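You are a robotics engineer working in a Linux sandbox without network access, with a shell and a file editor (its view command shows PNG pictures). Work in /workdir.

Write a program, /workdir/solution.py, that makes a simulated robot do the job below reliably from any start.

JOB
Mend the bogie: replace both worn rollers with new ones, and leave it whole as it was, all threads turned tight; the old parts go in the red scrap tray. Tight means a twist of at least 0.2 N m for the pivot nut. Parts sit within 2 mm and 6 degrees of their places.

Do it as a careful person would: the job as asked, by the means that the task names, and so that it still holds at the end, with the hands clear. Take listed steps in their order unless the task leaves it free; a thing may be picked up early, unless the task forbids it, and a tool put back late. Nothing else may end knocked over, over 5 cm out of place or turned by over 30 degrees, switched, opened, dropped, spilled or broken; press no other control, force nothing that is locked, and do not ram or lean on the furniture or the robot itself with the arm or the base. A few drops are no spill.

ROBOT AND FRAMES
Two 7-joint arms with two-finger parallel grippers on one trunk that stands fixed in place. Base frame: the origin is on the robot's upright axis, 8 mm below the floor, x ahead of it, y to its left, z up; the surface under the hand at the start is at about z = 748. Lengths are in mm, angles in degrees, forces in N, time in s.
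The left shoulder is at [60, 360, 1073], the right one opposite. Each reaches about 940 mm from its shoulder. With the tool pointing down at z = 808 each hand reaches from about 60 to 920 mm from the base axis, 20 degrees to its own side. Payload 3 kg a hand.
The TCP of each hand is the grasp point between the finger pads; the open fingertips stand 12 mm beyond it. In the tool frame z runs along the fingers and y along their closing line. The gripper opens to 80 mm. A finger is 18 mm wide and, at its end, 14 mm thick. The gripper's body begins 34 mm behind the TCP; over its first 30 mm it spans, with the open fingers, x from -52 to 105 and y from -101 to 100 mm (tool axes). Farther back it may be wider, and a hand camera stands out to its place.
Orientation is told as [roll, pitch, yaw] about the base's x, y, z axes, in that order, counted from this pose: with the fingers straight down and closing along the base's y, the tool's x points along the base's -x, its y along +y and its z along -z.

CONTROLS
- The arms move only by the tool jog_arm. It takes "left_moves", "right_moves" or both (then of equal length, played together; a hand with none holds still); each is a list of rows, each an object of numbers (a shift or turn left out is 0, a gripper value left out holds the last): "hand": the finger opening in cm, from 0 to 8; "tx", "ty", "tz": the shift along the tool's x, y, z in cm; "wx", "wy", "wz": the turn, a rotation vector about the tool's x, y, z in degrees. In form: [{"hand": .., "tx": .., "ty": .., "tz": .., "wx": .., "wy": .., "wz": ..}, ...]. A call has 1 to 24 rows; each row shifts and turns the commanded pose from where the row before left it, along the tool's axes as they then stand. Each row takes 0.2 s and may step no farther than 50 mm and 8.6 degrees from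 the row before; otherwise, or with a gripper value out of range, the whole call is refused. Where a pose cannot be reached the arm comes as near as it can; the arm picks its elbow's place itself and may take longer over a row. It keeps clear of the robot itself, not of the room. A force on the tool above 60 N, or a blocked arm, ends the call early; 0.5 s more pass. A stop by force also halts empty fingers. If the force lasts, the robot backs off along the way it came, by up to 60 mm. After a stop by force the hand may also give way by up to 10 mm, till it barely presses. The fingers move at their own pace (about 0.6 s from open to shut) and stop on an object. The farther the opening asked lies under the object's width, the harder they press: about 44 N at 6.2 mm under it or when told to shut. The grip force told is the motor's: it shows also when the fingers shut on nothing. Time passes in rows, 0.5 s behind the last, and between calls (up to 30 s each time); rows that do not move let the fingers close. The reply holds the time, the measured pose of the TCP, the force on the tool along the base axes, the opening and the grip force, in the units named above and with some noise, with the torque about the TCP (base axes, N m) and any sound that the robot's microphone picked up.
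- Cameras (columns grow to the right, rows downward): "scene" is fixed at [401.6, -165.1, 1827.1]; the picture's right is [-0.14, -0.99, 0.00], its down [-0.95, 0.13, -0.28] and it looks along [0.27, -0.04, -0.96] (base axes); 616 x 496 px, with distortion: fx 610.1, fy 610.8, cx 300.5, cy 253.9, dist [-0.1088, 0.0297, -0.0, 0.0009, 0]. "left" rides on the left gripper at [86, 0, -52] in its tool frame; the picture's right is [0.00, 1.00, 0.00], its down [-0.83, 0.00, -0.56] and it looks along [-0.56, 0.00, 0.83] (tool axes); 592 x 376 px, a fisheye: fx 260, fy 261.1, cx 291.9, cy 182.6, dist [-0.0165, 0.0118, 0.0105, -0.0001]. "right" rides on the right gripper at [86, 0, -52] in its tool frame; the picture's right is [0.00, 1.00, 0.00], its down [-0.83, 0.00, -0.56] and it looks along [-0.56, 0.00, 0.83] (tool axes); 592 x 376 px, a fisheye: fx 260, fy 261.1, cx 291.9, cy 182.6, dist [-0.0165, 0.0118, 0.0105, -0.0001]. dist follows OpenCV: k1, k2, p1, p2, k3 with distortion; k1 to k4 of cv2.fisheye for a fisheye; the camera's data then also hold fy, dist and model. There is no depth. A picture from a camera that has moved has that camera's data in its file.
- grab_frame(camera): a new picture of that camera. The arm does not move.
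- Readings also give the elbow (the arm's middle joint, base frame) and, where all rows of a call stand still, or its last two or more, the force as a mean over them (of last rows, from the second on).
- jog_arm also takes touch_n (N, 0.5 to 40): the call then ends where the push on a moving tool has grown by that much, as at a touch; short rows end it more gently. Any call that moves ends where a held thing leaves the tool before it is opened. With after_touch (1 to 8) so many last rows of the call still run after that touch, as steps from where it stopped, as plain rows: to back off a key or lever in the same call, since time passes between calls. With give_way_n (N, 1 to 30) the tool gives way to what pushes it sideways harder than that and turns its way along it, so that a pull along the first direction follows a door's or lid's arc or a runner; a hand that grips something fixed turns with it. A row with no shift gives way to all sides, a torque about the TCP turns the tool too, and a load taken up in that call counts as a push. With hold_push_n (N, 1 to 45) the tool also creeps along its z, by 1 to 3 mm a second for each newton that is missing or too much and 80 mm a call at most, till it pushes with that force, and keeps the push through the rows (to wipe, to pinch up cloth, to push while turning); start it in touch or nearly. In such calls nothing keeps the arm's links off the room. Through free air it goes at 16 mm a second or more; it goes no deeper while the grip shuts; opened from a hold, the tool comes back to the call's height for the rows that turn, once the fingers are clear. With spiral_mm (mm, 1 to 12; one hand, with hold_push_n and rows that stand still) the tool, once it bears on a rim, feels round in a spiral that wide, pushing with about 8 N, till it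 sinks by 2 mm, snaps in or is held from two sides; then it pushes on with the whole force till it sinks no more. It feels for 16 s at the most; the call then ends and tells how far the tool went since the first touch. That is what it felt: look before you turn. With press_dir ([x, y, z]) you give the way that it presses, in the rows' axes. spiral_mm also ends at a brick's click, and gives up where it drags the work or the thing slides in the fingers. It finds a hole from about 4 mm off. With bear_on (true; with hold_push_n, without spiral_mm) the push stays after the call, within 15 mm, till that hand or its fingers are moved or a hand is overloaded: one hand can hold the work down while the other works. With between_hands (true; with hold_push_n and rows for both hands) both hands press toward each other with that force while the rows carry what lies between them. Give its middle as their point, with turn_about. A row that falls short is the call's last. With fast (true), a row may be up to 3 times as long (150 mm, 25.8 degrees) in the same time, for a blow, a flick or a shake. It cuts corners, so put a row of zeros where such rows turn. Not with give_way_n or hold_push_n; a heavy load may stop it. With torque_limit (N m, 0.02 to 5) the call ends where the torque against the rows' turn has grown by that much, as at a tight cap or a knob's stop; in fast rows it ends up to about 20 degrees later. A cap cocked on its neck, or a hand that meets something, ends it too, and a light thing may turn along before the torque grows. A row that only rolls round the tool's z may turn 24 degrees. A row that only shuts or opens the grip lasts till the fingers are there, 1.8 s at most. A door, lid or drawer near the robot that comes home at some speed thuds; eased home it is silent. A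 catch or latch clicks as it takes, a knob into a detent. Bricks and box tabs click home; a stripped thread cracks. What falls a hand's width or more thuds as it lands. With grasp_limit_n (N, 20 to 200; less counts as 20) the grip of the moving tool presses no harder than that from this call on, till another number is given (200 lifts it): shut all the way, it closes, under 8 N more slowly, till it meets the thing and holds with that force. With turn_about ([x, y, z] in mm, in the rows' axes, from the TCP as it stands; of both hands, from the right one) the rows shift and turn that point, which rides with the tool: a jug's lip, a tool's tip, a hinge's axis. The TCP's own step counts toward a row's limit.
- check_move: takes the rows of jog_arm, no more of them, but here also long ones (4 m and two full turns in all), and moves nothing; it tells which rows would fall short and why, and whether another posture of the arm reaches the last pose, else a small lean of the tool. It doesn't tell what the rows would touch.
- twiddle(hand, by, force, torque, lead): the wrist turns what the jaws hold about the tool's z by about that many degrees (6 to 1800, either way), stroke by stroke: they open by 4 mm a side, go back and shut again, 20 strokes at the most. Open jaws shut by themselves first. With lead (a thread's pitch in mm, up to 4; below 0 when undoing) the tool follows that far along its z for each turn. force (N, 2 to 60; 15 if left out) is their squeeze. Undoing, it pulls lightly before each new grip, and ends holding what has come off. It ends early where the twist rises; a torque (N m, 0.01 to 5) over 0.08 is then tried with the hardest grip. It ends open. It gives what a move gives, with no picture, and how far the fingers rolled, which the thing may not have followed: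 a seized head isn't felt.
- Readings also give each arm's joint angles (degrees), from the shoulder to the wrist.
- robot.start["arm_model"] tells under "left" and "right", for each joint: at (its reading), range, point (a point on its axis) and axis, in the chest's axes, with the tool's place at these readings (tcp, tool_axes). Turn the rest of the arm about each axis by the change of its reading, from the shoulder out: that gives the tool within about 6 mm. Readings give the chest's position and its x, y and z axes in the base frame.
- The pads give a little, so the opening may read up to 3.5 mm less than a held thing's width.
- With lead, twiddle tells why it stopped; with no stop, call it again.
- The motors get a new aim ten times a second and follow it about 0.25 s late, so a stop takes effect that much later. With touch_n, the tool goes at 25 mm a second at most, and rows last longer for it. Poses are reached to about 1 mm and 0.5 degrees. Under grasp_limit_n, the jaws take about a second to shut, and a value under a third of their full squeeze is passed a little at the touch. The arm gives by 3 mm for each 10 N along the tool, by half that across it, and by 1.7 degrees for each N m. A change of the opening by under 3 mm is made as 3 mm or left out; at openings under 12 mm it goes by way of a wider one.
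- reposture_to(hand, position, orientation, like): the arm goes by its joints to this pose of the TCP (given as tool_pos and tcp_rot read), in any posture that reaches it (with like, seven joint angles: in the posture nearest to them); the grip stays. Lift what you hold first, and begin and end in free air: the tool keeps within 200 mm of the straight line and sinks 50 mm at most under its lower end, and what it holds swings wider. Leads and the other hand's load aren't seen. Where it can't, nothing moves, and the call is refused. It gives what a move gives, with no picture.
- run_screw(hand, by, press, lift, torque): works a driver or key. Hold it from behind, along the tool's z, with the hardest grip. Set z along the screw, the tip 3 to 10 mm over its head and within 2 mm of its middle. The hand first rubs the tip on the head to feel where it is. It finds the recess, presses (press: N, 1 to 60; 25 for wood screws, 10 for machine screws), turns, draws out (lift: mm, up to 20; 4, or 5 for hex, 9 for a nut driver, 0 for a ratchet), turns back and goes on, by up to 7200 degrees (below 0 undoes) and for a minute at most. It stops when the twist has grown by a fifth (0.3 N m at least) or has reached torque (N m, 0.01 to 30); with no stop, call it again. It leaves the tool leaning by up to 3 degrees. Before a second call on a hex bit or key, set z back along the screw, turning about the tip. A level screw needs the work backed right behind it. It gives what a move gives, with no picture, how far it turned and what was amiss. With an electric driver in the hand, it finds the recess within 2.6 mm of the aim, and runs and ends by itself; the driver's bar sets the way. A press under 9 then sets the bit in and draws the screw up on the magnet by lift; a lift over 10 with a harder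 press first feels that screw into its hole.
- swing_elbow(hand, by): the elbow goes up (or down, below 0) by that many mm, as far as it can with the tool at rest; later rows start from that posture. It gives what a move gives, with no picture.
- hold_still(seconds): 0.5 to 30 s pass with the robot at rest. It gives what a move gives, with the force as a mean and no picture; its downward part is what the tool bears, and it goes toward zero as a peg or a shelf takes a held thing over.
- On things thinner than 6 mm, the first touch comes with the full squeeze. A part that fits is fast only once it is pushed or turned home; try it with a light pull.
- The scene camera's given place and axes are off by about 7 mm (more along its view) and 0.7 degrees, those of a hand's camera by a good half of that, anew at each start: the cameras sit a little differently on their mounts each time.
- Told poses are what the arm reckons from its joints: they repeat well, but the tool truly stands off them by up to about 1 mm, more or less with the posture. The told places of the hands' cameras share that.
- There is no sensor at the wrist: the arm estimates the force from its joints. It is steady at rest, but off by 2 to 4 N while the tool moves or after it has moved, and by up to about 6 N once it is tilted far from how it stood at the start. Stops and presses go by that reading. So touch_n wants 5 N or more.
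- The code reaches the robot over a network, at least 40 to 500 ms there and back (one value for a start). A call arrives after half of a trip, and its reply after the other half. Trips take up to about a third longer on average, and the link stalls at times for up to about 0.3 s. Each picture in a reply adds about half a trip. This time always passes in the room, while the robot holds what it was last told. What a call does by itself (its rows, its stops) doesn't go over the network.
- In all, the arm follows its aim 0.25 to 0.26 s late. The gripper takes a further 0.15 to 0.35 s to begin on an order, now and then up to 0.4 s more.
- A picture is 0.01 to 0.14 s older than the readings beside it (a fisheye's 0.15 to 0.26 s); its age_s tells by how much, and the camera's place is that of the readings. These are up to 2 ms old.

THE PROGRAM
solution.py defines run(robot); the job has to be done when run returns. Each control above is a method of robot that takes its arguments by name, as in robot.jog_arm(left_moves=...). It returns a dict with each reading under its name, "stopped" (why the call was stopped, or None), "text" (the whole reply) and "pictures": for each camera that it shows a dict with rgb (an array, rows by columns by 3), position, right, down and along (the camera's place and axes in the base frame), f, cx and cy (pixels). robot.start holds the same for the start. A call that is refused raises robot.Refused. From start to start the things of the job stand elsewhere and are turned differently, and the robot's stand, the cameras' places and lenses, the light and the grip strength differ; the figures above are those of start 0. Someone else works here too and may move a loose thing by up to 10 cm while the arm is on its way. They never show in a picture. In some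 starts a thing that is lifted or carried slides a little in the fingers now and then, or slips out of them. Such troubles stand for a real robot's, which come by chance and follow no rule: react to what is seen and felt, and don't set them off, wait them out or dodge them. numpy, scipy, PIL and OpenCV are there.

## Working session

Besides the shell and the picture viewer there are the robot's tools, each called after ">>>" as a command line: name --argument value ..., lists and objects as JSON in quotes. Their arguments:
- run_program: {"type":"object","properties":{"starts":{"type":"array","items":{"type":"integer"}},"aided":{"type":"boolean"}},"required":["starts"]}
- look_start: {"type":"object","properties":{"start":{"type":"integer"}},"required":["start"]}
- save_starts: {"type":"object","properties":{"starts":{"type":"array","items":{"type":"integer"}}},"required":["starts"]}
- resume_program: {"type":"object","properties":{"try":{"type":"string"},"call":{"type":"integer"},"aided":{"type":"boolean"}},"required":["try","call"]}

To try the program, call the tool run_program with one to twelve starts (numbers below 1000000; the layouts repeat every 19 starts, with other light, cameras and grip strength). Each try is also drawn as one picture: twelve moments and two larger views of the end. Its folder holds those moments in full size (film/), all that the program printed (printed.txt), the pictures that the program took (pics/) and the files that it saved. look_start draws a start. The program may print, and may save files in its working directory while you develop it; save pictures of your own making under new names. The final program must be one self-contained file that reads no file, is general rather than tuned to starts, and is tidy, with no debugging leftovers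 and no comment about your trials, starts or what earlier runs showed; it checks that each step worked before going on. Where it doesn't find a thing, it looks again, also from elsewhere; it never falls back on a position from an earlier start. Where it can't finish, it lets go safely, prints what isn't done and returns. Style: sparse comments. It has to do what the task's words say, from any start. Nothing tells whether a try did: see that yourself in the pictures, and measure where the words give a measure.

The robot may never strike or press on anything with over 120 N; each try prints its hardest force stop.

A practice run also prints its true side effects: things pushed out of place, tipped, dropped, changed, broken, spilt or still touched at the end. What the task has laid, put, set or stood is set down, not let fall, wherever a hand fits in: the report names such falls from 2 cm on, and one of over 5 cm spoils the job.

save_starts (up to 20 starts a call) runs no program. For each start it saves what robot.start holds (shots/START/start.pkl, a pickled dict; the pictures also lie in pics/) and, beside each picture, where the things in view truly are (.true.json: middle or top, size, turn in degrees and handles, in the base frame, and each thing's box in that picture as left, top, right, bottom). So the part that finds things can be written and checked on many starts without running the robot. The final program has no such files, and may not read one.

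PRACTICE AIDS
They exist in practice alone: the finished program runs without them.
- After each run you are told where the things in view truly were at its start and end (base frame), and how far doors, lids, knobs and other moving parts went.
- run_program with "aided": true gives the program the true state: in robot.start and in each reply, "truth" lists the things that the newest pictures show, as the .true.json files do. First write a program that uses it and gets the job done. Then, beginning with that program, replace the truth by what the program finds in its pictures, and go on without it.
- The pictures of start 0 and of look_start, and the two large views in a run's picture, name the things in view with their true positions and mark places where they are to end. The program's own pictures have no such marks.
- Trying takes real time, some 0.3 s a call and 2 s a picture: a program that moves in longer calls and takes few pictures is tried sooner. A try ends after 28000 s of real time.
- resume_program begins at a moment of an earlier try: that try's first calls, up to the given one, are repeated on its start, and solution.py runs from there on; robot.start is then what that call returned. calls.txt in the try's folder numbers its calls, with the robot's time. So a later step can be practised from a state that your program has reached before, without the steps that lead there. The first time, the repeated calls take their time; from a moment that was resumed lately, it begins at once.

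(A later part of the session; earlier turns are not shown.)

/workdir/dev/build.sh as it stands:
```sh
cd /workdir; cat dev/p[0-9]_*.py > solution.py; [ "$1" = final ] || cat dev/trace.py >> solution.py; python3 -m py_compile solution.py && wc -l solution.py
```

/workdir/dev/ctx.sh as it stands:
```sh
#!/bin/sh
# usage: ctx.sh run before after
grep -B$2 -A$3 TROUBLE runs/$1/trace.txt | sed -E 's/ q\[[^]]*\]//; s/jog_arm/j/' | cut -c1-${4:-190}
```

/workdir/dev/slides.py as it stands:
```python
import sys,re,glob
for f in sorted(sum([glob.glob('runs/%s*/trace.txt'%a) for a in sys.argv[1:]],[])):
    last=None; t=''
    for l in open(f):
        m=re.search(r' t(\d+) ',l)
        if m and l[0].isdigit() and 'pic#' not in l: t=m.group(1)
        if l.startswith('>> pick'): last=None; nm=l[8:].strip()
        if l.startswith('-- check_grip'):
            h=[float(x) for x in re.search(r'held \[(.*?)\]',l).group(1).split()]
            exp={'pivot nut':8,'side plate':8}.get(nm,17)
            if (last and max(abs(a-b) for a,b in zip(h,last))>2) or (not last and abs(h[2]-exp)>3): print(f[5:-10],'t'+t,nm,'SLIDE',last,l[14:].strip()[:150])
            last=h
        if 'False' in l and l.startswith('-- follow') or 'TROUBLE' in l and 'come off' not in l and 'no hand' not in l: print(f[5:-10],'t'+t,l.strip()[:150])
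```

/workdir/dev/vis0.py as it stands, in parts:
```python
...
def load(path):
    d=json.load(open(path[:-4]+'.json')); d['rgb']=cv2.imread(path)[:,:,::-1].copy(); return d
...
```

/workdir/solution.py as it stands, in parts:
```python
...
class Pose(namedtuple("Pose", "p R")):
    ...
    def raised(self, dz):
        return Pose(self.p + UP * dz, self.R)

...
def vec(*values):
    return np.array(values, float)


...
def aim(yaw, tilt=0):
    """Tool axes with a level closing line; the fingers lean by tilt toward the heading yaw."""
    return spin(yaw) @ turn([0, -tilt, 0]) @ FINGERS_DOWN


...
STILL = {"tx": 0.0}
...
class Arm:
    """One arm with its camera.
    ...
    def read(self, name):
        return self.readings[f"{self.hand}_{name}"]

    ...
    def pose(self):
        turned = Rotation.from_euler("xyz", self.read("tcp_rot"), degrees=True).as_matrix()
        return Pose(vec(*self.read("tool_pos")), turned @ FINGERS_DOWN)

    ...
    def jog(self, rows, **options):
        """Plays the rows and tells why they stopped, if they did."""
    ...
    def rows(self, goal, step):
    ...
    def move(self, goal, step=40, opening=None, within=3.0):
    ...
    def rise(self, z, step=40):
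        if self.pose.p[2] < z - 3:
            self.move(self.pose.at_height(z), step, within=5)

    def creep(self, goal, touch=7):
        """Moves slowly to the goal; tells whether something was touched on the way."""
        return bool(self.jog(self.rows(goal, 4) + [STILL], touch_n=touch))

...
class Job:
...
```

>>> run_program --starts '[4,10,19,22,23,24,25,26,27,28,29,30]' --aided true

```text
start 4: the program ran to its end; ended at 639 s after 245 calls; force stops 0; side effects: none; picture: runs/018_start4/film.png
truly, at the start (base frame, mm): side plate middle [738.0, -128.0, 835.0], turned -96.0 degrees; new roller middle [692.0, 14.0, 761.0], turned 65.0 degrees; new roller middle [812.0, 176.0, 761.0], turned 118.0 degrees; pivot nut middle [738.0, -128.0, 851.0], turned 132.0 degrees; worn roller middle [743.0, -80.0, 799.0], turned -96.0 degrees; worn roller middle [732.0, -176.0, 799.0], turned -96.0 degrees; red scrap tray top [729.0, -348.0, 735.0], turned -96.0 degrees; red steel tray middle [729.0, -348.0, 749.0], turned -96.0 degrees
truly, at the end (base frame, mm): side plate middle [738.0, -128.0, 835.0], turned -96.0 degrees; new roller middle [743.0, -80.0, 799.0], turned 74.0 degrees; new roller middle [812.0, 176.0, 761.0], turned 118.0 degrees; pivot nut middle [738.0, -128.0, 848.0], turned 70.0 degrees; worn roller middle [734.0, -297.0, 765.0], turned -126.0 degrees; worn roller middle [724.0, -399.0, 765.0], turned -6.0 degrees; red scrap tray top [729.0, -348.0, 735.0], turned -96.0 degrees; red steel tray middle [729.0, -348.0, 749.0], turned -96.0 degrees
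t342 TROUBLE pick the side plate slipped out
The bogie is mended.

start 10: the program ran to its end; ended at 726 s after 248 calls; force stops 0; side effects: none; picture: runs/018_start10/film.png
truly, at the start (base frame, mm): side plate middle [797.0, -102.0, 853.0], turned -96.0 degrees; new roller middle [655.0, -99.0, 779.0], turned 64.0 degrees; new roller middle [738.0, 141.0, 779.0], turned 61.0 degrees; pivot nut middle [797.0, -102.0, 870.0], turned -106.0 degrees; worn roller middle [802.0, -54.0, 817.0], turned -96.0 degrees; worn roller middle [792.0, -149.0, 817.0], turned -96.0 degrees; red scrap tray top [788.0, -322.0, 753.0], turned -96.0 degrees
truly, at the end (base frame, mm): side plate middle [797.0, -102.0, 853.0], turned -96.0 degrees; new roller middle [802.0, -54.0, 817.0], turned 88.0 degrees; new roller middle [738.0, 141.0, 779.0], turned 61.0 degrees; pivot nut middle [797.0, -102.0, 866.0], turned 134.0 degrees; worn roller middle [794.0, -271.0, 783.0], turned -96.0 degrees; worn roller middle [785.0, -374.0, 783.0], turned 144.0 degrees; red scrap tray top [789.0, -322.0, 753.0], turned -96.0 degrees
The bogie is mended.

start 19: the program ran to its end; ended at 731 s after 273 calls; force stops 0; side effects: none; picture: runs/018_start19/film.png
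truly, at the start (base frame, mm): side plate middle [740.0, -228.0, 852.0], turned -97.0 degrees; new roller middle [660.0, -120.0, 778.0], turned -164.0 degrees; new roller middle [831.0, -90.0, 778.0], turned -111.0 degrees; pivot nut middle [740.0, -228.0, 865.0], turned -97.0 degrees; worn roller middle [745.0, -181.0, 816.0], turned -97.0 degrees; worn roller middle [734.0, -276.0, 816.0], turned -97.0 degrees; red scrap tray top [728.0, -449.0, 752.0], turned -97.0 degrees; red steel tray middle [728.0, -449.0, 766.0], turned -97.0 degrees
truly, at the end (base frame, mm): side plate middle [740.0, -228.0, 852.0], turned -97.0 degrees; new roller middle [745.0, -181.0, 816.0], turned -111.0 degrees; new roller middle [734.0, -276.0, 816.0], turned -73.0 degrees; pivot nut middle [740.0, -228.0, 865.0], turned -177.0 degrees; worn roller middle [733.0, -398.0, 782.0], turned -142.0 degrees; worn roller middle [722.0, -501.0, 782.0], turned -7.0 degrees; red scrap tray top [728.0, -449.0, 752.0], turned -97.0 degrees; red steel tray middle [728.0, -449.0, 766.0], turned -97.0 degrees
t427 TROUBLE put the side plate slipped out
The bogie is mended.

start 22: the program ran to its end; ended at 717 s after 251 calls; force stops 0; side effects: none; picture: runs/018_start22/film.png
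truly, at the start (base frame, mm): side plate middle [778.0, 70.0, 841.0], turned -84.0 degrees; new roller middle [620.0, 100.0, 767.0], turned 15.0 degrees; new roller middle [671.0, 337.0, 767.0], turned 16.0 degrees; pivot nut middle [778.0, 70.0, 854.0], turned -84.0 degrees; worn roller middle [773.0, 118.0, 805.0], turned -84.0 degrees; worn roller middle [782.0, 22.0, 805.0], turned -84.0 degrees; red scrap tray top [814.0, -148.0, 741.0], turned -84.0 degrees
truly, at the end (base frame, mm): side plate middle [778.0, 70.0, 841.0], turned -85.0 degrees; new roller middle [773.0, 118.0, 805.0], turned 4.0 degrees; new roller middle [671.0, 337.0, 767.0], turned 16.0 degrees; pivot nut middle [778.0, 70.0, 854.0], turned -99.0 degrees; worn roller middle [786.0, -98.0, 771.0], turned -25.0 degrees; worn roller middle [822.0, -202.0, 771.0], turned -69.0 degrees; red scrap tray top [814.0, -148.0, 741.0], turned -84.0 degrees
The bogie is mended.

start 23: the program ran to its end; ended at 379 s after 156 calls; force stops 0; side effects: none; picture: runs/018_start23/film.png
truly, at the start (base frame, mm): side plate middle [738.0, -128.0, 835.0], turned -96.0 degrees; new roller middle [692.0, 14.0, 761.0], turned 65.0 degrees; new roller middle [812.0, 175.0, 761.0], turned 118.0 degrees; pivot nut middle [738.0, -128.0, 851.0], turned 132.0 degrees; worn roller middle [743.0, -80.0, 799.0], turned -96.0 degrees; worn roller middle [732.0, -176.0, 799.0], turned -96.0 degrees; red scrap tray top [729.0, -348.0, 735.0], turned -96.0 degrees; red steel tray middle [729.0, -348.0, 749.0], turned -96.0 degrees
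truly, at the end (base frame, mm): side plate middle [559.0, -288.0, 736.0], turned -150.0 degrees; new roller middle [596.0, 54.0, 760.0], turned 68.0 degrees; new roller middle [812.0, 175.0, 761.0], turned 118.0 degrees; pivot nut middle [577.0, -168.0, 739.0], turned 90.0 degrees; worn roller middle [734.0, -298.0, 765.0], turned -126.0 degrees; worn roller middle [725.0, -400.0, 765.0], turned -6.0 degrees; red scrap tray top [729.0, -348.0, 735.0], turned -96.0 degrees; red steel tray middle [729.0, -348.0, 749.0], turned -96.0 degrees
t317 TROUBLE pick the new roller slipped out
t357 TROUBLE pick the right arm falls short
t362 TROUBLE pick the right arm falls short
t366 TROUBLE pick the right arm falls short
t371 TROUBLE pick the right arm falls short
t373 TROUBLE transfer the new roller could not be brought to its place (the right arm falls short; the new roller slipped out)
Stopped because the new roller could not be brought to its place (the right arm falls short; the new roller slipped out). Not done: fit the new rollers and the side plate; fit the nut and turn it tight; check the scrap tray.

start 24: the program ran to its end; ended at 670 s after 221 calls; force stops 0; side effects: none; picture: runs/018_start24/film.png
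truly, at the start (base frame, mm): side plate middle [762.0, -30.0, 843.0], turned -93.0 degrees; new roller middle [846.0, 232.0, 769.0], turned -14.0 degrees; new roller middle [715.0, 267.0, 769.0], turned -160.0 degrees; pivot nut middle [762.0, -30.0, 860.0], turned -172.0 degrees; worn roller middle [764.0, 18.0, 807.0], turned -93.0 degrees; worn roller middle [759.0, -78.0, 807.0], turned -93.0 degrees; red scrap tray top [766.0, -250.0, 743.0], turned -93.0 degrees
truly, at the end (base frame, mm): side plate middle [762.0, -30.0, 843.0], turned -93.0 degrees; new roller middle [846.0, 232.0, 769.0], turned -14.0 degrees; new roller middle [764.0, 18.0, 807.0], turned 167.0 degrees; pivot nut middle [762.0, -30.0, 856.0], turned 131.0 degrees; worn roller middle [770.0, -196.0, 773.0], turned -109.0 degrees; worn roller middle [762.0, -303.0, 773.0], turned 147.0 degrees; red scrap tray top [766.0, -250.0, 743.0], turned -93.0 degrees
The bogie is mended.

start 25: the program ran to its end; ended at 614 s after 226 calls; force stops 0; side effects: none; picture: runs/018_start25/film.png
truly, at the start (base frame, mm): side plate middle [747.0, 51.0, 835.0], turned -86.0 degrees; new roller middle [763.0, 249.0, 761.0], turned -11.0 degrees; new roller middle [635.0, 297.0, 761.0], turned -10.0 degrees; pivot nut middle [747.0, 51.0, 849.0], turned 81.0 degrees; worn roller middle [743.0, 99.0, 799.0], turned -86.0 degrees; worn roller middle [750.0, 3.0, 799.0], turned -86.0 degrees; red scrap tray top [776.0, -167.0, 735.0], turned -86.0 degrees; red steel tray middle [776.0, -167.0, 749.0], turned -86.0 degrees
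truly, at the end (base frame, mm): side plate middle [659.0, -2.0, 736.0], turned -72.0 degrees; new roller middle [744.0, 99.0, 799.0], turned -38.0 degrees; new roller middle [750.0, 4.0, 799.0], turned -51.0 degrees; pivot nut middle [587.0, 91.0, 739.0], turned -59.0 degrees; worn roller middle [774.0, -115.0, 765.0], turned -86.0 degrees; worn roller middle [781.0, -222.0, 765.0], turned -72.0 degrees; red scrap tray top [776.0, -167.0, 735.0], turned -86.0 degrees
t305 TROUBLE put the side plate slipped out
t407 TROUBLE follow the new roller is no longer where it was
t447 TROUBLE pick the new roller slipped out
t549 TROUBLE pick no hand can get at the side plate
t564 TROUBLE pick no hand can get at the side plate
t585 TROUBLE pick no hand can get at the side plate
t606 TROUBLE pick no hand can get at the side plate
t611 TROUBLE transfer the side plate could not be brought to its place (no hand can get at the side plate)
Stopped because the side plate could not be brought to its place (no hand can get at the side plate). Not done: fit the new rollers and the side plate; fit the nut and turn it tight; check the scrap tray.

start 26: the program ran to its end; ended at 829 s after 272 calls; force stops 0; side effects: none; picture: runs/018_start26/film.png
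truly, at the start (base frame, mm): side plate middle [762.0, 68.0, 840.0], turned -87.0 degrees; new roller middle [852.0, 252.0, 766.0], turned 73.0 degrees; new roller middle [781.0, 410.0, 766.0], turned -165.0 degrees; pivot nut middle [762.0, 68.0, 853.0], turned -87.0 degrees; worn roller middle [760.0, 116.0, 804.0], turned -87.0 degrees; worn roller middle [764.0, 20.0, 804.0], turned -87.0 degrees; red scrap tray top [787.0, -151.0, 740.0], turned -87.0 degrees; red steel tray middle [787.0, -151.0, 754.0], turned -87.0 degrees
truly, at the end (base frame, mm): side plate middle [762.0, 68.0, 840.0], turned -87.0 degrees; new roller middle [852.0, 252.0, 766.0], turned 73.0 degrees; new roller middle [760.0, 116.0, 804.0], turned -87.0 degrees; pivot nut middle [762.0, 68.0, 853.0], turned -49.0 degrees; worn roller middle [762.0, -102.0, 770.0], turned 167.0 degrees; worn roller middle [792.0, -206.0, 770.0], turned -72.0 degrees; red scrap tray top [787.0, -151.0, 740.0], turned -87.0 degrees
The bogie is mended.

start 27: the program ran to its end; ended at 741 s after 280 calls; force stops 0; side effects: none; picture: runs/018_start27/film.png
truly, at the start (base frame, mm): side plate middle [769.0, -121.0, 853.0], turned -93.0 degrees; new roller middle [827.0, 204.0, 779.0], turned 91.0 degrees; new roller middle [615.0, -39.0, 779.0], turned -13.0 degrees; pivot nut middle [769.0, -121.0, 869.0], turned -168.0 degrees; worn roller middle [771.0, -73.0, 817.0], turned -93.0 degrees; worn roller middle [766.0, -169.0, 817.0], turned -93.0 degrees; red scrap tray top [773.0, -341.0, 753.0], turned -93.0 degrees; red steel tray middle [773.0, -341.0, 767.0], turned -93.0 degrees
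truly, at the end (base frame, mm): side plate middle [769.0, -121.0, 853.0], turned -93.0 degrees; new roller middle [827.0, 204.0, 779.0], turned 91.0 degrees; new roller middle [771.0, -73.0, 817.0], turned 151.0 degrees; pivot nut middle [769.0, -121.0, 865.0], turned 129.0 degrees; worn roller middle [777.0, -290.0, 783.0], turned -123.0 degrees; worn roller middle [768.0, -395.0, 783.0], turned -2.0 degrees; red scrap tray top [773.0, -341.0, 753.0], turned -93.0 degrees; red steel tray middle [773.0, -341.0, 767.0], turned -93.0 degrees
t314 TROUBLE pick the new roller slipped out
t390 TROUBLE put the new roller did not come to rest where it should
The bogie is mended.

start 28: the program ran to its end; ended at 594 s after 220 calls; force stops 0; side effects: none; picture: runs/018_start28/film.png
truly, at the start (base frame, mm): side plate middle [776.0, -106.0, 835.0], turned -90.0 degrees; new roller middle [853.0, 126.0, 761.0], turned 106.0 degrees; new roller middle [668.0, -16.0, 761.0], turned -92.0 degrees; pivot nut middle [776.0, -106.0, 851.0], turned -169.0 degrees; worn roller middle [775.0, -58.0, 799.0], turned -90.0 degrees; worn roller middle [776.0, -154.0, 799.0], turned -90.0 degrees; red scrap tray top [791.0, -326.0, 735.0], turned -90.0 degrees
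truly, at the end (base frame, mm): side plate middle [776.0, -106.0, 835.0], turned -90.0 degrees; new roller middle [853.0, 126.0, 761.0], turned 106.0 degrees; new roller middle [775.0, -59.0, 799.0], turned -46.0 degrees; pivot nut middle [776.0, -106.0, 847.0], turned 139.0 degrees; worn roller middle [790.0, -275.0, 765.0], turned -120.0 degrees; worn roller middle [794.0, -379.0, 765.0], turned 16.0 degrees; red scrap tray top [791.0, -326.0, 735.0], turned -90.0 degrees
The bogie is mended.

start 29: the program ran to its end; ended at 609 s after 220 calls; force stops 0; side effects: none; picture: runs/018_start29/film.png
truly, at the start (base frame, mm): side plate middle [797.0, -102.0, 853.0], turned -96.0 degrees; new roller middle [655.0, -99.0, 779.0], turned 64.0 degrees; new roller middle [738.0, 141.0, 779.0], turned 61.0 degrees; pivot nut middle [797.0, -102.0, 870.0], turned -106.0 degrees; worn roller middle [802.0, -54.0, 817.0], turned -96.0 degrees; worn roller middle [792.0, -149.0, 817.0], turned -96.0 degrees; red scrap tray top [788.0, -322.0, 753.0], turned -96.0 degrees; red steel tray middle [788.0, -322.0, 767.0], turned -96.0 degrees
truly, at the end (base frame, mm): side plate middle [797.0, -102.0, 853.0], turned -96.0 degrees; new roller middle [802.0, -54.0, 817.0], turned 85.0 degrees; new roller middle [738.0, 141.0, 779.0], turned 61.0 degrees; pivot nut middle [797.0, -102.0, 866.0], turned -167.0 degrees; worn roller middle [795.0, -269.0, 783.0], turned -96.0 degrees; worn roller middle [782.0, -375.0, 783.0], turned 144.0 degrees; red scrap tray top [788.0, -322.0, 753.0], turned -96.0 degrees
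The bogie is mended.

start 30: the program ran to its end; ended at 697 s after 230 calls; force stops 0; side effects: none; picture: runs/018_start30/film.png
truly, at the start (base frame, mm): side plate middle [760.0, -116.0, 839.0], turned -94.0 degrees; new roller middle [651.0, -13.0, 765.0], turned -66.0 degrees; new roller middle [764.0, 181.0, 765.0], turned 65.0 degrees; pivot nut middle [760.0, -116.0, 854.0], turned -16.0 degrees; worn roller middle [764.0, -68.0, 803.0], turned -94.0 degrees; worn roller middle [756.0, -164.0, 803.0], turned -94.0 degrees; red scrap tray top [758.0, -337.0, 739.0], turned -94.0 degrees; red steel tray middle [758.0, -337.0, 753.0], turned -94.0 degrees
truly, at the end (base frame, mm): side plate middle [760.0, -117.0, 839.0], turned -94.0 degrees; new roller middle [763.0, -68.0, 803.0], turned -38.0 degrees; new roller middle [764.0, 181.0, 765.0], turned 65.0 degrees; pivot nut middle [760.0, -116.0, 851.0], turned 128.0 degrees; worn roller middle [762.0, -285.0, 769.0], turned -125.0 degrees; worn roller middle [758.0, -389.0, 769.0], turned 11.0 degrees; red scrap tray top [758.0, -337.0, 739.0], turned -94.0 degrees; red steel tray middle [758.0, -337.0, 753.0], turned -94.0 degrees
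t342 TROUBLE follow the new roller is no longer where it was
The bogie is mended.
```

View /workdir/runs/018_start4/film.png

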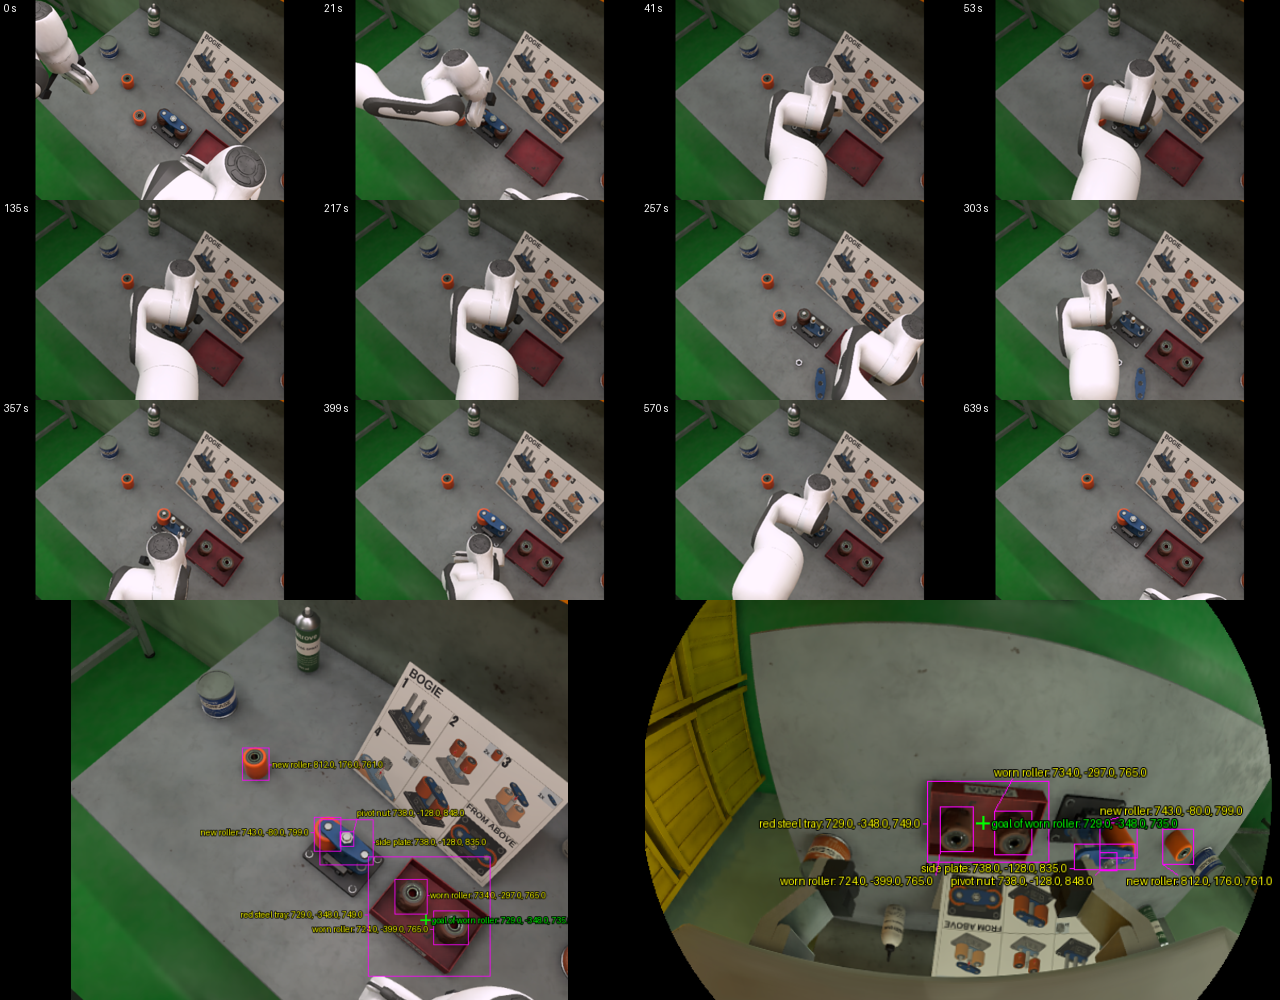

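```bash
cd /workdir; grep -n "new roller" runs/018_start4/trace.txt | cut -c1-220 | head -30
```

```text
4:3   pic#0 left side plate [738 -128 835] y-96 t0; new roller [692 14 761] y65 t0; new roller [812 176 761] y118 t0; pivot nut [738 -128 851] y132 t0; worn roller [743 -80 799] y-96 t0; worn roller [732 -176 799] y-96 t
34:-- sits_at new roller True [732.1 -175.4 797.0] y83.9 l0.0 ag0.54 co0.16 ERR [40.1 -189.4 36.0] dy0.0 tilt0
35:-- recognise new roller True seated=True [732.2 -175.3 799.0] y83.8 l0.0 ag0.49 co0.13 ERR [40.2 -189.3 38.0] dy0.0 tilt0
36:-- sits_at new roller False [742.8 -80.1 803.4] y83.8 l0.0 ag0.18 co0.12 ERR [50.8 -94.1 42.4] dy0.0 tilt0
37:-- recognise new roller True seated=False [692.3 15.2 761.0] y-0.0 l0.0 ag0.77 co0.70 ERR [0.3 1.2 0.0] dy0.0 tilt0
148:>> transfer new roller
149:>> pick new roller
155:-- follow new roller True [691.5 14.5 761.0] y-0.0 l0.0 ag1.00 co0.79 ERR [-0.5 0.5 0.0] dy0.0 tilt0
158:-- follow new roller True [691.6 13.9 761.0] y0.0 l0.0 ag1.00 co0.72 ERR [-0.4 -0.1 -0.0] dy0.0 tilt0
162:-- follow new roller True [692.2 14.0 761.0] y0.0 l0.0 ag0.82 co0.57 ERR [0.2 0.0 0.0] dy0.0 tilt0
168:122   pic#26 right new roller [743 -80 913] y74 t0
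171:124   pic#27 right new roller [742 -80 894] y74 t0
178:130   pic#28 right new roller [743 -80 799] y74 t0
179:-- sits_at new roller True [742.6 -79.9 799.9] y9.4 l0.0 ag0.86 co0.47 ERR [-0.4 0.1 0.9] dy0.0 tilt0
180:>> transfer new roller
```

```bash
cd /workdir; grep -h "sits_at" runs/01[468]_*/trace.txt | python3 -c "
import sys,re,collections
D=collections.defaultdict(list)
for l in sys.stdin:
    m=re.match(r'-- sits_at (\w+ \w+) (\w+) .*ag([\d.]+) co(-?[\d.]+)(?: ERR \[(.*?)\])?',l)
    if not m: continue
    e=m.group(5); true=e and max(abs(float(x)) for x in e.split())<6
    D[(m.group(1),m.group(2),bool(true))].append((float(m.group(3)),float(m.group(4))))
for k,v in sorted(D.items()):
    a=sorted(x[0] for x in v); c=sorted(x[1] for x in v); print(k,len(v),'ag',a[:3],a[-3:],'co',c[:4],c[-3:])
"; sh dev/ctx.sh 018_start23 6 3 | head -70
```

```text
('new roller', 'False', False) 145 ag [0.0, 0.0, 0.0] [0.46, 0.51, 0.51] co [-0.05, -0.05, -0.03, -0.03] [0.31, 0.32, 0.32]
('new roller', 'True', False) 10 ag [0.54, 0.56, 0.57] [0.61, 0.65, 0.65] co [0.14, 0.14, 0.16, 0.16] [0.2, 0.2, 0.21]
('new roller', 'True', True) 52 ag [0.6, 0.69, 0.71] [1.0, 1.0, 1.0] co [0.38, 0.38, 0.41, 0.41] [0.75, 0.76, 0.82]
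('pivot nut', 'False', False) 1 ag [0.5] [0.5] co [0.22] [0.22]
('side plate', 'False', False) 27 ag [0.0, 0.0, 0.0] [0.04, 0.06, 0.09] co [-0.2, -0.18, -0.18, -0.04] [0.01, 0.04, 0.05]
('side plate', 'True', True) 27 ag [0.91, 0.92, 0.92] [0.99, 0.99, 1.0] co [0.64, 0.69, 0.7, 0.7] [0.87, 0.88, 0.89]
('worn roller', 'False', False) 2 ag [0.0, 0.13] [0.0, 0.13] co [-0.11, -0.06] [-0.11, -0.06]
('worn roller', 'True', True) 1 ag [0.88] [0.88] co [0.69] [0.69]
114   pic#25 right 
-- follow new roller True [692.1 14.2 761.5] y0.0 l0.0 ag0.79 co0.60 ERR [0.1 0.2 0.5] dy0.0 tilt0
115   j t312 r [691.7 13.4 780.3] [0.3 -0.1 60.3] w57.9 F[0 -2 2]  
116   j t314 r [691.3 13.5 799.8] [0.3 -0.1 60.3] w57.9 F[0 -0 -3]  
117   j t316 r [691.8 13.3 932.4] [0.2 0.0 60.3] w2.3 F[2 -2 2]  STOP r 6: the held thing left the tool SOUND [('heard', 'thud')]
118   hold_still t317 r [691.8 13.3 932.4] [0.2 0.1 60.4] w0.0 F[1 -1 1] {'seconds': 1} 
!! TROUBLE in pick : the new roller slipped out
>> recover 
119   j t318 l [479.4 399.0 1079.8] [-0.1 -0.1 0.1] w80.0 F[0 -0 -2]  
120   j t320 r [691.8 13.3 932.4] [0.2 0.1 60.4] w49.9 F[1 -1 1]  
--
>> pick new roller
-- best_grip right [596.8 54.2 765.5] yaw -201 tilt 35
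134   j t353 r [671.4 28.1 934.4] [0.1 -28.5 108.5] w80.0 F[-0 -3 4]  
135   j t356 r [697.7 15.5 932.6] [0.2 -33.5 148.2] w80.0 F[2 0 1]  
136   j t356 r [697.3 14.4 932.6] [0.2 -33.5 148.7] w80.0 F[2 -0 1]  
137   j t357 r [696.5 14.9 932.1] [0.1 -33.4 149.2] w80.0 F[2 -1 0]  
!! TROUBLE in pick : the right arm falls short
>> recover 
138   j t358 l [479.4 398.7 1079.8] [-0.1 -0.1 0.1] w80.0 F[-0 -1 -1]  
139   j t359 r [696.7 14.7 932.4] [0.1 -33.4 149.2] w80.0 F[2 -1 0]  
>> pick new roller
-- best_grip right [596.8 54.2 765.5] yaw -201 tilt 35
140   j t360 r [696.3 14.0 932.3] [0.3 -33.5 149.2] w80.0 F[1 -0 0]  
141   j t361 r [695.7 13.8 931.8] [-0.2 -33.5 150.1] w80.0 F[2 -0 2]  
142   j t362 r [695.6 13.5 931.9] [-0.2 -33.5 150.0] w80.0 F[2 -0 2]  
!! TROUBLE in pick : the right arm falls short
>> recover 
143   j t363 l [479.3 398.8 1079.8] [-0.1 -0.1 0.1] w80.0 F[-0 -1 -1]  
144   j t364 r [695.6 13.6 931.9] [-0.2 -33.5 150.0] w80.0 F[2 -0 2]  
>> pick new roller
-- best_grip right [596.8 54.2 765.5] yaw -201 tilt 35
145   j t365 r [695.0 13.0 932.0] [-0.1 -33.6 150.6] w80.0 F[2 -0 2]  
146   j t366 r [695.3 12.8 932.2] [-0.1 -33.5 150.5] w80.0 F[2 -2 3]  
147   j t366 r [694.5 12.1 932.2] [-0.1 -33.6 151.0] w80.0 F[2 -1 2]  
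!! TROUBLE in pick : the right arm falls short
>> recover 
148   j t367 l [479.4 398.9 1079.7] [-0.1 -0.1 0.1] w80.0 F[-1 -1 -1]  
149   j t368 r [694.4 12.2 932.1] [-0.1 -33.6 151.0] w80.0 F[2 -1 2]  
>> pick new roller
-- best_grip right [596.8 54.2 765.5] yaw -201 tilt 35
150   j t369 r [694.4 12.2 932.1] [-0.1 -33.6 151.0] w80.0 F[2 -1 3]  
151   j t370 r [694.4 12.2 932.1] [-0.1 -33.6 151.0] w80.0 F[2 -1 3]  
152   j t371 r [694.4 12.2 932.1] [-0.1 -33.6 151.0] w80.0 F[2 -1 3]  
!! TROUBLE in pick : the right arm falls short
>> recover 
153   j t372 l [479.4 398.9 1079.7] [-0.1 -0.1 0.1] w80.0 F[-1 -1 -1]  
154   j t373 r [694.4 12.2 932.1] [-0.1 -33.6 151.0] w80.0 F[2 -1 3]  
!! TROUBLE in transfer : the new roller could not be brought to its place (the right arm falls short; the new roller slipped out)
>> withdraw 
155   j t378 r [480.3 -399.8 1079.9] [0.4 -0.1 -0.1] w80.0 F[0 0 2]  
156   j t379 r [480.3 -399.6 1079.7] [0.3 0.0 0.0] w80.0 F[1 0 2]  
```

```bash
cd /workdir; sh dev/ctx.sh 018_start25 5 0 | head -32; grep recognise runs/018_start25/trace.txt | cut -c1-170;  sh dev/ctx.sh 018_start27 9 0 | tail -11; python3 dev/slides.py 018
```

```text
73   j t299 l [746.1 50.9 843.6] [0.2 0.0 -86.0] w45.4 F[1 2 2]  
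74   j t301 l [746.3 50.7 882.9] [0.1 0.0 -86.0] w45.4 F[-1 1 -4]  
>> put 
75   j t303 l [630.3 -20.2 884.1] [0.1 -0.2 -66.9] w0.0 F[-1 3 0]  STOP r 6: the held thing left the tool SOUND [('heard', 'thud')]
76   hold_still t305 r [479.9 -398.8 1081.8] [-0.1 0.3 -0.1] w80.1 F[2 1 -1] {'seconds': 1} 
!! TROUBLE in put : the side plate slipped out
--
122   pic#24 left axle grease tin [837 588 773] y-65 t0
-- follow new roller True [762.4 247.8 761.3] y0.0 l0.0 ag0.99 co0.79 ERR [-0.6 -1.2 0.3] dy0.0 tilt0
123   j t405 l [762.3 247.9 931.1] [-0.1 -10.0 -29.9] w79.7 F[-0 2 -2]  
124   j t407 l [762.9 248.9 835.0] [0.0 -10.1 -29.9] w79.7 F[-2 1 -0]  
125   pic#25 left new roller [713 256 761] y-12 t0; release spray can [1102 516 832] y-69 t0
!! TROUBLE in follow : the new roller is no longer where it was
--
142   pic#31 left 
-- follow new roller True [713.6 255.3 761.3] y-0.0 l0.0 ag0.87 co0.53 ERR [0.6 -0.7 0.3] dy0.0 tilt0
143   j t442 l [712.1 255.5 779.0] [-0.2 -10.1 -29.8] w57.8 F[-2 2 3]  
144   j t445 l [713.6 255.0 804.9] [0.0 -10.5 -29.8] w0.0 F[-1 1 0]  STOP r 4: the held thing left the tool
145   hold_still t447 r [479.4 -399.4 1079.7] [-0.2 0.0 0.0] w79.9 F[-0 0 1] {'seconds': 1} 
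!! TROUBLE in pick : the new roller slipped out
--
196   pic#46 left new roller [750 4 799] y-51 t0
-- sits_at new roller True [749.1 3.3 799.1] y-41.5 l0.0 ag0.78 co0.55 ERR [-0.9 -0.7 0.1] dy0.0 tilt0
>> transfer side plate
>> pick side plate
-- best_grip None
!! TROUBLE in pick : no hand can get at the side plate
--
205   pic#49 left 
-- sits_at side plate False [746.5 50.8 835.5] y93.3 l0.0 ag0.00 co-0.01 ERR [87.5 52.8 99.5] dy-14.7 tilt0
-- recognise side plate True seated=False [658.9 -3.4 736.3] y107.7 l0.0 ag0.94 co0.87 ERR [-0.1 -1.4 0.3] dy-0.3 tilt0
>> pick side plate
-- recognise scrap tray True seated=False [777.8 -170.0 749.3] y93.3 l0.0 ag0.82 co0.84 ERR [1.8 -3.0 0.3] dy-0.7 tilt0
-- recognise new roller True seated=False [766.2 247.3 761.3] y-0.0 l0.0 ag0.71 co0.72 ERR [3.2 -1.7 0.3] dy0.0 tilt0
-- recognise new roller True seated=False [635.6 295.4 761.3] y-0.0 l0.0 ag0.76 co0.61 ERR [0.6 -1.6 0.3] dy0.0 tilt0
-- recognise side plate True seated=False [659.1 -3.4 736.3] y108.0 l0.0 ag0.99 co0.89 ERR [0.1 -1.4 0.3] dy-0.0 tilt0
-- recognise new roller True seated=False [712.9 255.1 761.3] y0.0 l0.0 ag0.97 co0.73 ERR [-0.1 -0.9 0.3] dy0.0 tilt0
-- recognise new roller True seated=False [729.8 273.0 761.3] y0.0 l0.0 ag0.97 co0.72 ERR [-0.2 0.0 0.3] dy0.0 tilt0
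-- recognise side plate True seated=False [658.9 -3.4 736.3] y107.7 l0.0 ag0.94 co0.87 ERR [-0.1 -1.4 0.3] dy-0.3 tilt0
-- recognise side plate True seated=False [659.0 -3.5 736.3] y108.0 l0.0 ag0.98 co0.87 ERR [-0.0 -1.5 0.3] dy-0.0 tilt0
-- recognise side plate True seated=False [658.9 -3.4 736.3] y107.9 l0.0 ag0.97 co0.88 ERR [-0.1 -1.4 0.3] dy-0.1 tilt0
--
-- check_grip held [0.9 -1.1 10.3] [-95.4 87.6 -41.0] | [776.0 -75.5 930.0] y41.6 l0.1 ag0.39 co0.68 ERR [1.0 1.5 0.0] dy0.0 tilt9
148   j t373 r [766.2 -67.0 918.3] [15.5 54.2 145.1] w56.7 F[1 1 -5]  
149   pic#36 right new roller [771 -74 913] y166 t9
-- check_grip held [2.1 -2.0 8.9] [-95.4 87.6 -41.0] | [773.0 -72.3 914.7] y42.2 l0.2 ag0.86 co0.86 ERR [2.0 1.7 1.7] dy0.0 tilt9
150   j t375 r [765.7 -67.5 916.6] [15.6 54.4 144.8] w56.7 F[2 2 -5]  
151   j t377 r [766.2 -66.5 896.0] [15.6 54.4 144.8] w56.7 F[3 1 -3] {'touch_n': 7} STOP r 8: touch
152   j t390 r [768.6 -62.7 885.7] [14.2 55.5 143.7] w56.7 F[3 2 -4] {'hold_push_n': 12, 'spiral_mm': 5} STOP r 4: it sank and bears again, or is held from two sides
153   pic#37 right new roller [774 -70 881] y165 t8
-- check_grip held [2.0 -2.4 8.6] [-95.4 87.6 -41.0] | [775.6 -67.6 882.3] y41.9 l1.3 ag0.85 co0.89 ERR [1.6 2.4 1.3] dy0.0 tilt8
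!! TROUBLE in put : the new roller did not come to rest where it should
018_start19 t427 !! TROUBLE in put : the side plate slipped out
018_start23 t317 !! TROUBLE in pick : the new roller slipped out
018_start23 t357 !! TROUBLE in pick : the right arm falls short
018_start23 t362 !! TROUBLE in pick : the right arm falls short
018_start23 t366 !! TROUBLE in pick : the right arm falls short
018_start23 t371 !! TROUBLE in pick : the right arm falls short
018_start23 t373 !! TROUBLE in transfer : the new roller could not be brought to its place (the right arm falls short; the new roller slipped out)
018_start25 t305 !! TROUBLE in put : the side plate slipped out
018_start25 t407 !! TROUBLE in follow : the new roller is no longer where it was
018_start25 t447 !! TROUBLE in pick : the new roller slipped out
018_start27 t314 !! TROUBLE in pick : the new roller slipped out
018_start27 t372 new roller SLIDE None held [0.9 -1.1 10.3] [-95.4 87.6 -41.0] | [776.0 -75.5 930.0] y41.6 l0.1 ag0.39 co0.68 ERR [1.0 1.5 0.0] dy0.0 tilt9
018_start27 t390 !! TROUBLE in put : the new roller did not come to rest where it should
018_start30 t342 !! TROUBLE in follow : the new roller is no longer where it was
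018_start4 t342 !! TROUBLE in pick : the side plate slipped out
```

```bash
cd /workdir; grep -E "^(12[0-9]|13[0-7]|150) " runs/018_start23/trace.txt | cut -c1-150; grep -E "^(13[5-9]|14[0-9]|15[0-9]|16[0-5]) |best_grip" runs/018_start27/trace.txt | cut -c1-150; python3 -c "
import pickle
s=pickle.load(open('shots/0/start.pkl','rb')); m=s['arm_model']['right']; print(m)"
```

```text
120   jog_arm t320 r [691.8 13.3 932.4] [0.2 0.1 60.4] w49.9 F[1 -1 1] q[17 43 19 78 -14 62 -23]  
121   jog_arm t322 r [705.1 -20.2 941.5] [-0.1 -10.0 110.6] w80.0 F[1 2 0] q[2 44 32 81 -13 60 -78]  
122   pic#26 right new roller [596 54 760] y68 t90
123   jog_arm t326 r [660.6 -5.0 941.6] [0.1 -10.0 30.6] w80.0 F[-1 -1 0] q[18 30 14 100 -10 41 6]  
124   pic#27 right 
125   jog_arm t330 r [668.0 42.3 941.5] [0.1 -10.2 -49.5] w80.0 F[1 -2 2] q[39 39 -5 81 -8 59 89]  
126   pic#28 right 
127   jog_arm t337 r [617.1 22.6 942.0] [0.1 -10.0 104.8] w80.0 F[2 -1 2] q[4 33 33 99 -10 50 -66]  
128   jog_arm t338 r [613.4 20.7 941.7] [0.0 -10.0 117.6] w80.0 F[2 -1 1] q[2 34 35 98 -11 53 -78]  
129   pic#29 right 
130   jog_arm t342 r [567.4 31.3 942.1] [0.2 -9.8 37.6] w80.0 F[1 0 -0] q[20 21 18 114 -10 36 7]  
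131   pic#30 right 
132   jog_arm t346 r [569.3 78.2 940.6] [0.0 -10.0 -42.2] w80.0 F[0 -1 1] q[42 29 1 98 -13 53 93]  
133   pic#31 right 
134   jog_arm t353 r [671.4 28.1 934.4] [0.1 -28.5 108.5] w80.0 F[-0 -3 4] q[-12 52 52 88 -12 52 -76]  
135   jog_arm t356 r [697.7 15.5 932.6] [0.2 -33.5 148.2] w80.0 F[2 0 1] q[12 76 48 25 -17 102 -116]  
136   jog_arm t356 r [697.3 14.4 932.6] [0.2 -33.5 148.7] w80.0 F[2 -0 1] q[11 76 48 25 -17 102 -116]  
137   jog_arm t357 r [696.5 14.9 932.1] [0.1 -33.4 149.2] w80.0 F[2 -1 0] q[11 76 48 26 -17 102 -117]  
150   jog_arm t369 r [694.4 12.2 932.1] [-0.1 -33.6 151.0] w80.0 F[2 -1 3] q[11 76 49 27 -18 103 -118]  
-- best_grip right [769.9 -120.8 862.7] yaw 87 tilt 0
-- best_grip right [767.3 -168.7 836.2] yaw -75 tilt 0
-- best_grip right [772.4 -72.9 836.2] yaw 75 tilt 0
-- best_grip right [614.7 -39.9 798.2] yaw 45 tilt 0
-- best_grip right [619.2 -152.1 784.2] yaw -210 tilt 35
135   jog_arm t354 r [720.6 -209.5 950.1] [-0.1 -34.9 150.8] w79.8 F[-1 2 0] q[-17 61 47 56 -14 100 -130]  
136   pic#32 right 
137   jog_arm t356 r [620.5 -152.5 950.2] [0.0 -35.1 149.3] w79.8 F[0 1 1] q[-29 45 54 93 -7 81 -124]  
138   jog_arm t358 r [619.9 -152.9 839.6] [-0.2 -34.7 150.0] w79.8 F[0 0 -1] q[-26 54 49 94 -14 71 -126]  
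139   pic#33 right 
140   jog_arm t359 r [620.2 -153.0 826.0] [0.1 -35.3 149.4] w79.8 F[2 0 0] q[-25 56 48 93 -14 71 -126]  
141   jog_arm t362 r [620.5 -153.8 784.7] [-0.1 -34.7 149.6] w79.8 F[-0 -0 1] q[-24 59 45 92 -16 68 -126] {'touch_n': 7} 
142   pic#34 right new roller [617 -155 778] y-120 t90
143   jog_arm t364 r [620.4 -153.9 784.6] [-0.2 -34.6 150.0] w56.7 F[0 0 1] q[-24 59 45 92 -16 68 -127]  
144   jog_arm t366 r [620.2 -153.6 804.1] [-0.1 -34.7 150.0] w56.7 F[0 1 -7] q[-24 57 46 93 -15 69 -126]  
145   jog_arm t368 r [620.4 -153.1 936.6] [-0.1 -34.7 150.0] w56.7 F[3 -0 -5] q[-29 46 53 93 -9 80 -125]  
146   jog_arm t372 r [769.8 -69.0 935.2] [15.6 54.3 144.6] w56.7 F[2 -0 -6] q[23 52 17 70 -73 78 -73]  
147   pic#35 right new roller [775 -77 930] y165 t9
148   jog_arm t373 r [766.2 -67.0 918.3] [15.5 54.2 145.1] w56.7 F[1 1 -5] q[23 53 17 71 -73 77 -72]  
149   pic#36 right new roller [771 -74 913] y166 t9
150   jog_arm t375 r [765.7 -67.5 916.6] [15.6 54.4 144.8] w56.7 F[2 2 -5] q[23 53 17 71 -73 77 -71]  
151   jog_arm t377 r [766.2 -66.5 896.0] [15.6 54.4 144.8] w56.7 F[3 1 -3] q[24 55 16 70 -74 76 -70] {'touch_n': 7} STOP r 8: touch
152   jog_arm t390 r [768.6 -62.7 885.7] [14.2 55.5 143.7] w56.7 F[3 2 -4] q[25 56 14 69 -74 76 -69] {'hold_push_n': 12, 'spiral_mm': 5} STOP r 4: it 
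153   pic#37 right new roller [774 -70 881] y165 t8
154   jog_arm t391 l [481.0 400.1 1080.7] [0.1 0.1 -0.2] w80.1 F[-1 1 1] q[-16 -22 10 140 4 62 -9]  
155   jog_arm t393 r [768.6 -62.7 949.7] [14.3 55.5 143.8] w56.7 F[2 1 -7] q[24 50 15 70 -72 78 -73]  
156   jog_arm t395 r [587.6 -112.3 936.1] [15.1 54.6 102.6] w56.7 F[3 -0 -4] q[24 40 18 86 -46 103 -42]  
157   pic#38 right new roller [587 -122 931] y124 t9
158   jog_arm t397 r [587.8 -111.9 807.5] [15.6 54.2 102.9] w56.7 F[2 -1 -5] q[25 53 16 83 -47 95 -36]  
159   pic#39 right new roller [586 -121 803] y123 t9
160   jog_arm t400 r [587.5 -112.3 787.8] [15.7 54.2 103.0] w56.7 F[2 -0 -3] q[26 56 16 82 -48 94 -36] {'touch_n': 7} STOP r 7: touch
161   jog_arm t401 r [587.6 -112.3 787.9] [15.6 54.2 102.9] w79.8 F[2 -0 1] q[26 56 16 82 -48 94 -36]  
162   jog_arm t403 r [587.7 -112.4 813.2] [15.7 54.2 103.0] w79.8 F[1 1 -4] q[26 52 16 84 -47 95 -37]  
163   jog_arm t404 r [587.3 -112.7 853.2] [15.7 54.2 102.9] w79.8 F[2 -0 -2] q[25 48 16 85 -46 98 -38]  
164   pic#40 right new roller [585 -121 779] y124 t0
-- best_grip right [586.0 -120.3 798.2] yaw 45 tilt 0
165   jog_arm t406 r [586.8 -111.9 950.0] [15.6 54.2 102.9] w79.8 F[1 -0 -2] q[25 39 17 86 -44 104 -43]  
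-- best_grip right [610.3 100.5 763.7] yaw 61 tilt 0
-- best_grip right [609.7 -281.1 764.5] yaw 31 tilt 0
{'at': [-3.04, -14.67, 0.2, 130.9, 0.04, 63.83, -2.89], 'range': [[-164.0, 164.0], [-99.0, 99.0], [-164.0, 164.0], [6.0, 174.0], [-164.0, 164.0], [-33.0, 179.0], [-209.0, 119.0]], 'point': [[60.0, -360.0, 0.0], [60.0, -360.0, 0.0], [-19.9, -355.8, 305.7], [59.8, -359.7, 326.6], [440.2, -378.7, 230.9], [440.2, -378.7, 230.9], [528.0, -383.1, 123.8]], 'axis': [[0.0, 0.0, 1.0], [0.0531, 0.9986, 0.0], [-0.2529, 0.0135, 0.9674], [0.0497, 0.9988, -0.0009], [0.8959, -0.045, -0.4419], [0.05, 0.9988, -0.0002], [-0.001, -0.0002, -1.0]], 'slides': [False, False, False, False, False, False, False], 'tcp': [527.9, -383.1, 23.8], 'tool_axes': [[-1.0, -0.0004, 0.001], [-0.0004, 1.0, -0.0002], [-0.001, -0.0002, -1.0]]}
```

```bash
cd /workdir; tail -5 runs/018_start25/calls.txt | cut -c1-150; sh dev/build.sh final; cat >> solution.py <<'EOF'

def run(robot):
    j=Job.__new__(Job); rd=dict(robot.start); rd.update(robot.hold_still(seconds=0.5)); rd.setdefault('chest position',[0,0,1073])
    a=Arm(robot,'left',rd); T=731
    def tr(name):
        o=robot.grab_frame(camera='scene'); o2=robot.grab_frame(camera='left')
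        return [(t['centre'],t['yaw'],t['tilt']) for t in o2['truth'] if t['name']==name][:1]
    def drag(p,top,yaw,shift,name,F=12,step=6):
        a.move(Pose(vec(*p,T+200),aim(yaw)),opening=0); a.move(Pose(vec(*p,T+top+35),aim(yaw)))
        print('before',tr(name))
        print(a.creep(a.pose.raised(-35)),a.pose.p)
        st=a.jog([STILL]*3+a.rows(Pose(a.pose.p+vec(*shift,0),a.pose.R),step)+[STILL],hold_push_n=F)
        print(st,a.pose.p,a.read('force'))
        a.rise(a.pose.p[2]+20,10); a.rise(T+200); print('after',tr(name))
    drag((659,-2),10,0,(-50,-20),'side plate')
    drag((587,91),15,0,(-20,40),'pivot nut')
    c=tr('side plate')[0][0]
    drag((c[0]+7,c[1]-23),10,0,(-30,-30),'side plate',F=6)
EOF
```

```text
222 605.6 s jog_arm
223 606.1 s grab_frame
224 609.6 s jog_arm
225 610.7 s jog_arm
226 614.2 s jog_arm
1274 solution.py
```

>>> resume_program --try "018_start25" --call 226 --aided true

```text
start 25: the program ran to its end; ended at 669 s after 35 calls; force stops 0; side effects: none; picture: runs/019_start25/film.png
truly, at the start (base frame, mm): side plate middle [747.0, 51.0, 835.0], turned -86.0 degrees; new roller middle [763.0, 249.0, 761.0], turned -11.0 degrees; new roller middle [635.0, 297.0, 761.0], turned -10.0 degrees; pivot nut middle [747.0, 51.0, 849.0], turned 81.0 degrees; worn roller middle [743.0, 99.0, 799.0], turned -86.0 degrees; worn roller middle [750.0, 3.0, 799.0], turned -86.0 degrees; red scrap tray top [776.0, -167.0, 735.0], turned -86.0 degrees; red steel tray middle [776.0, -167.0, 749.0], turned -86.0 degrees
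truly, at the end (base frame, mm): side plate middle [584.0, -54.0, 736.0], turned -72.0 degrees; new roller middle [744.0, 99.0, 799.0], turned -38.0 degrees; new roller middle [750.0, 4.0, 799.0], turned -51.0 degrees; pivot nut middle [568.0, 130.0, 739.0], turned -59.0 degrees; worn roller middle [774.0, -115.0, 765.0], turned -86.0 degrees; worn roller middle [781.0, -222.0, 765.0], turned -72.0 degrees; red scrap tray top [776.0, -167.0, 735.0], turned -86.0 degrees; red steel tray middle [776.0, -167.0, 749.0], turned -86.0 degrees
before [([659.0, -2.0, 736.0], -72.0, 0)]
True [659.1  -2.  753.3]
None [611.5 -23.  753.3] [1.5, 2.2, 12.3]
after [([612.0, -24.0, 736.0], -72.0, 0)]
before [([587.0, 91.0, 739.0], -59.0, 0)]
True [587.8  90.1 758.5]
None [569.6 128.9 758.5] [1.8, 0.7, 10.8]
after [([568.0, 130.0, 739.0], -59.0, 0)]
before [([612.0, -24.0, 736.0], -72.0, 0)]
True [620.2 -46.7 753.3]
None [591.9 -76.6 753.4] [2.3, 5.1, 6.6]
after [([584.0, -54.0, 736.0], -72.0, 0)]
```

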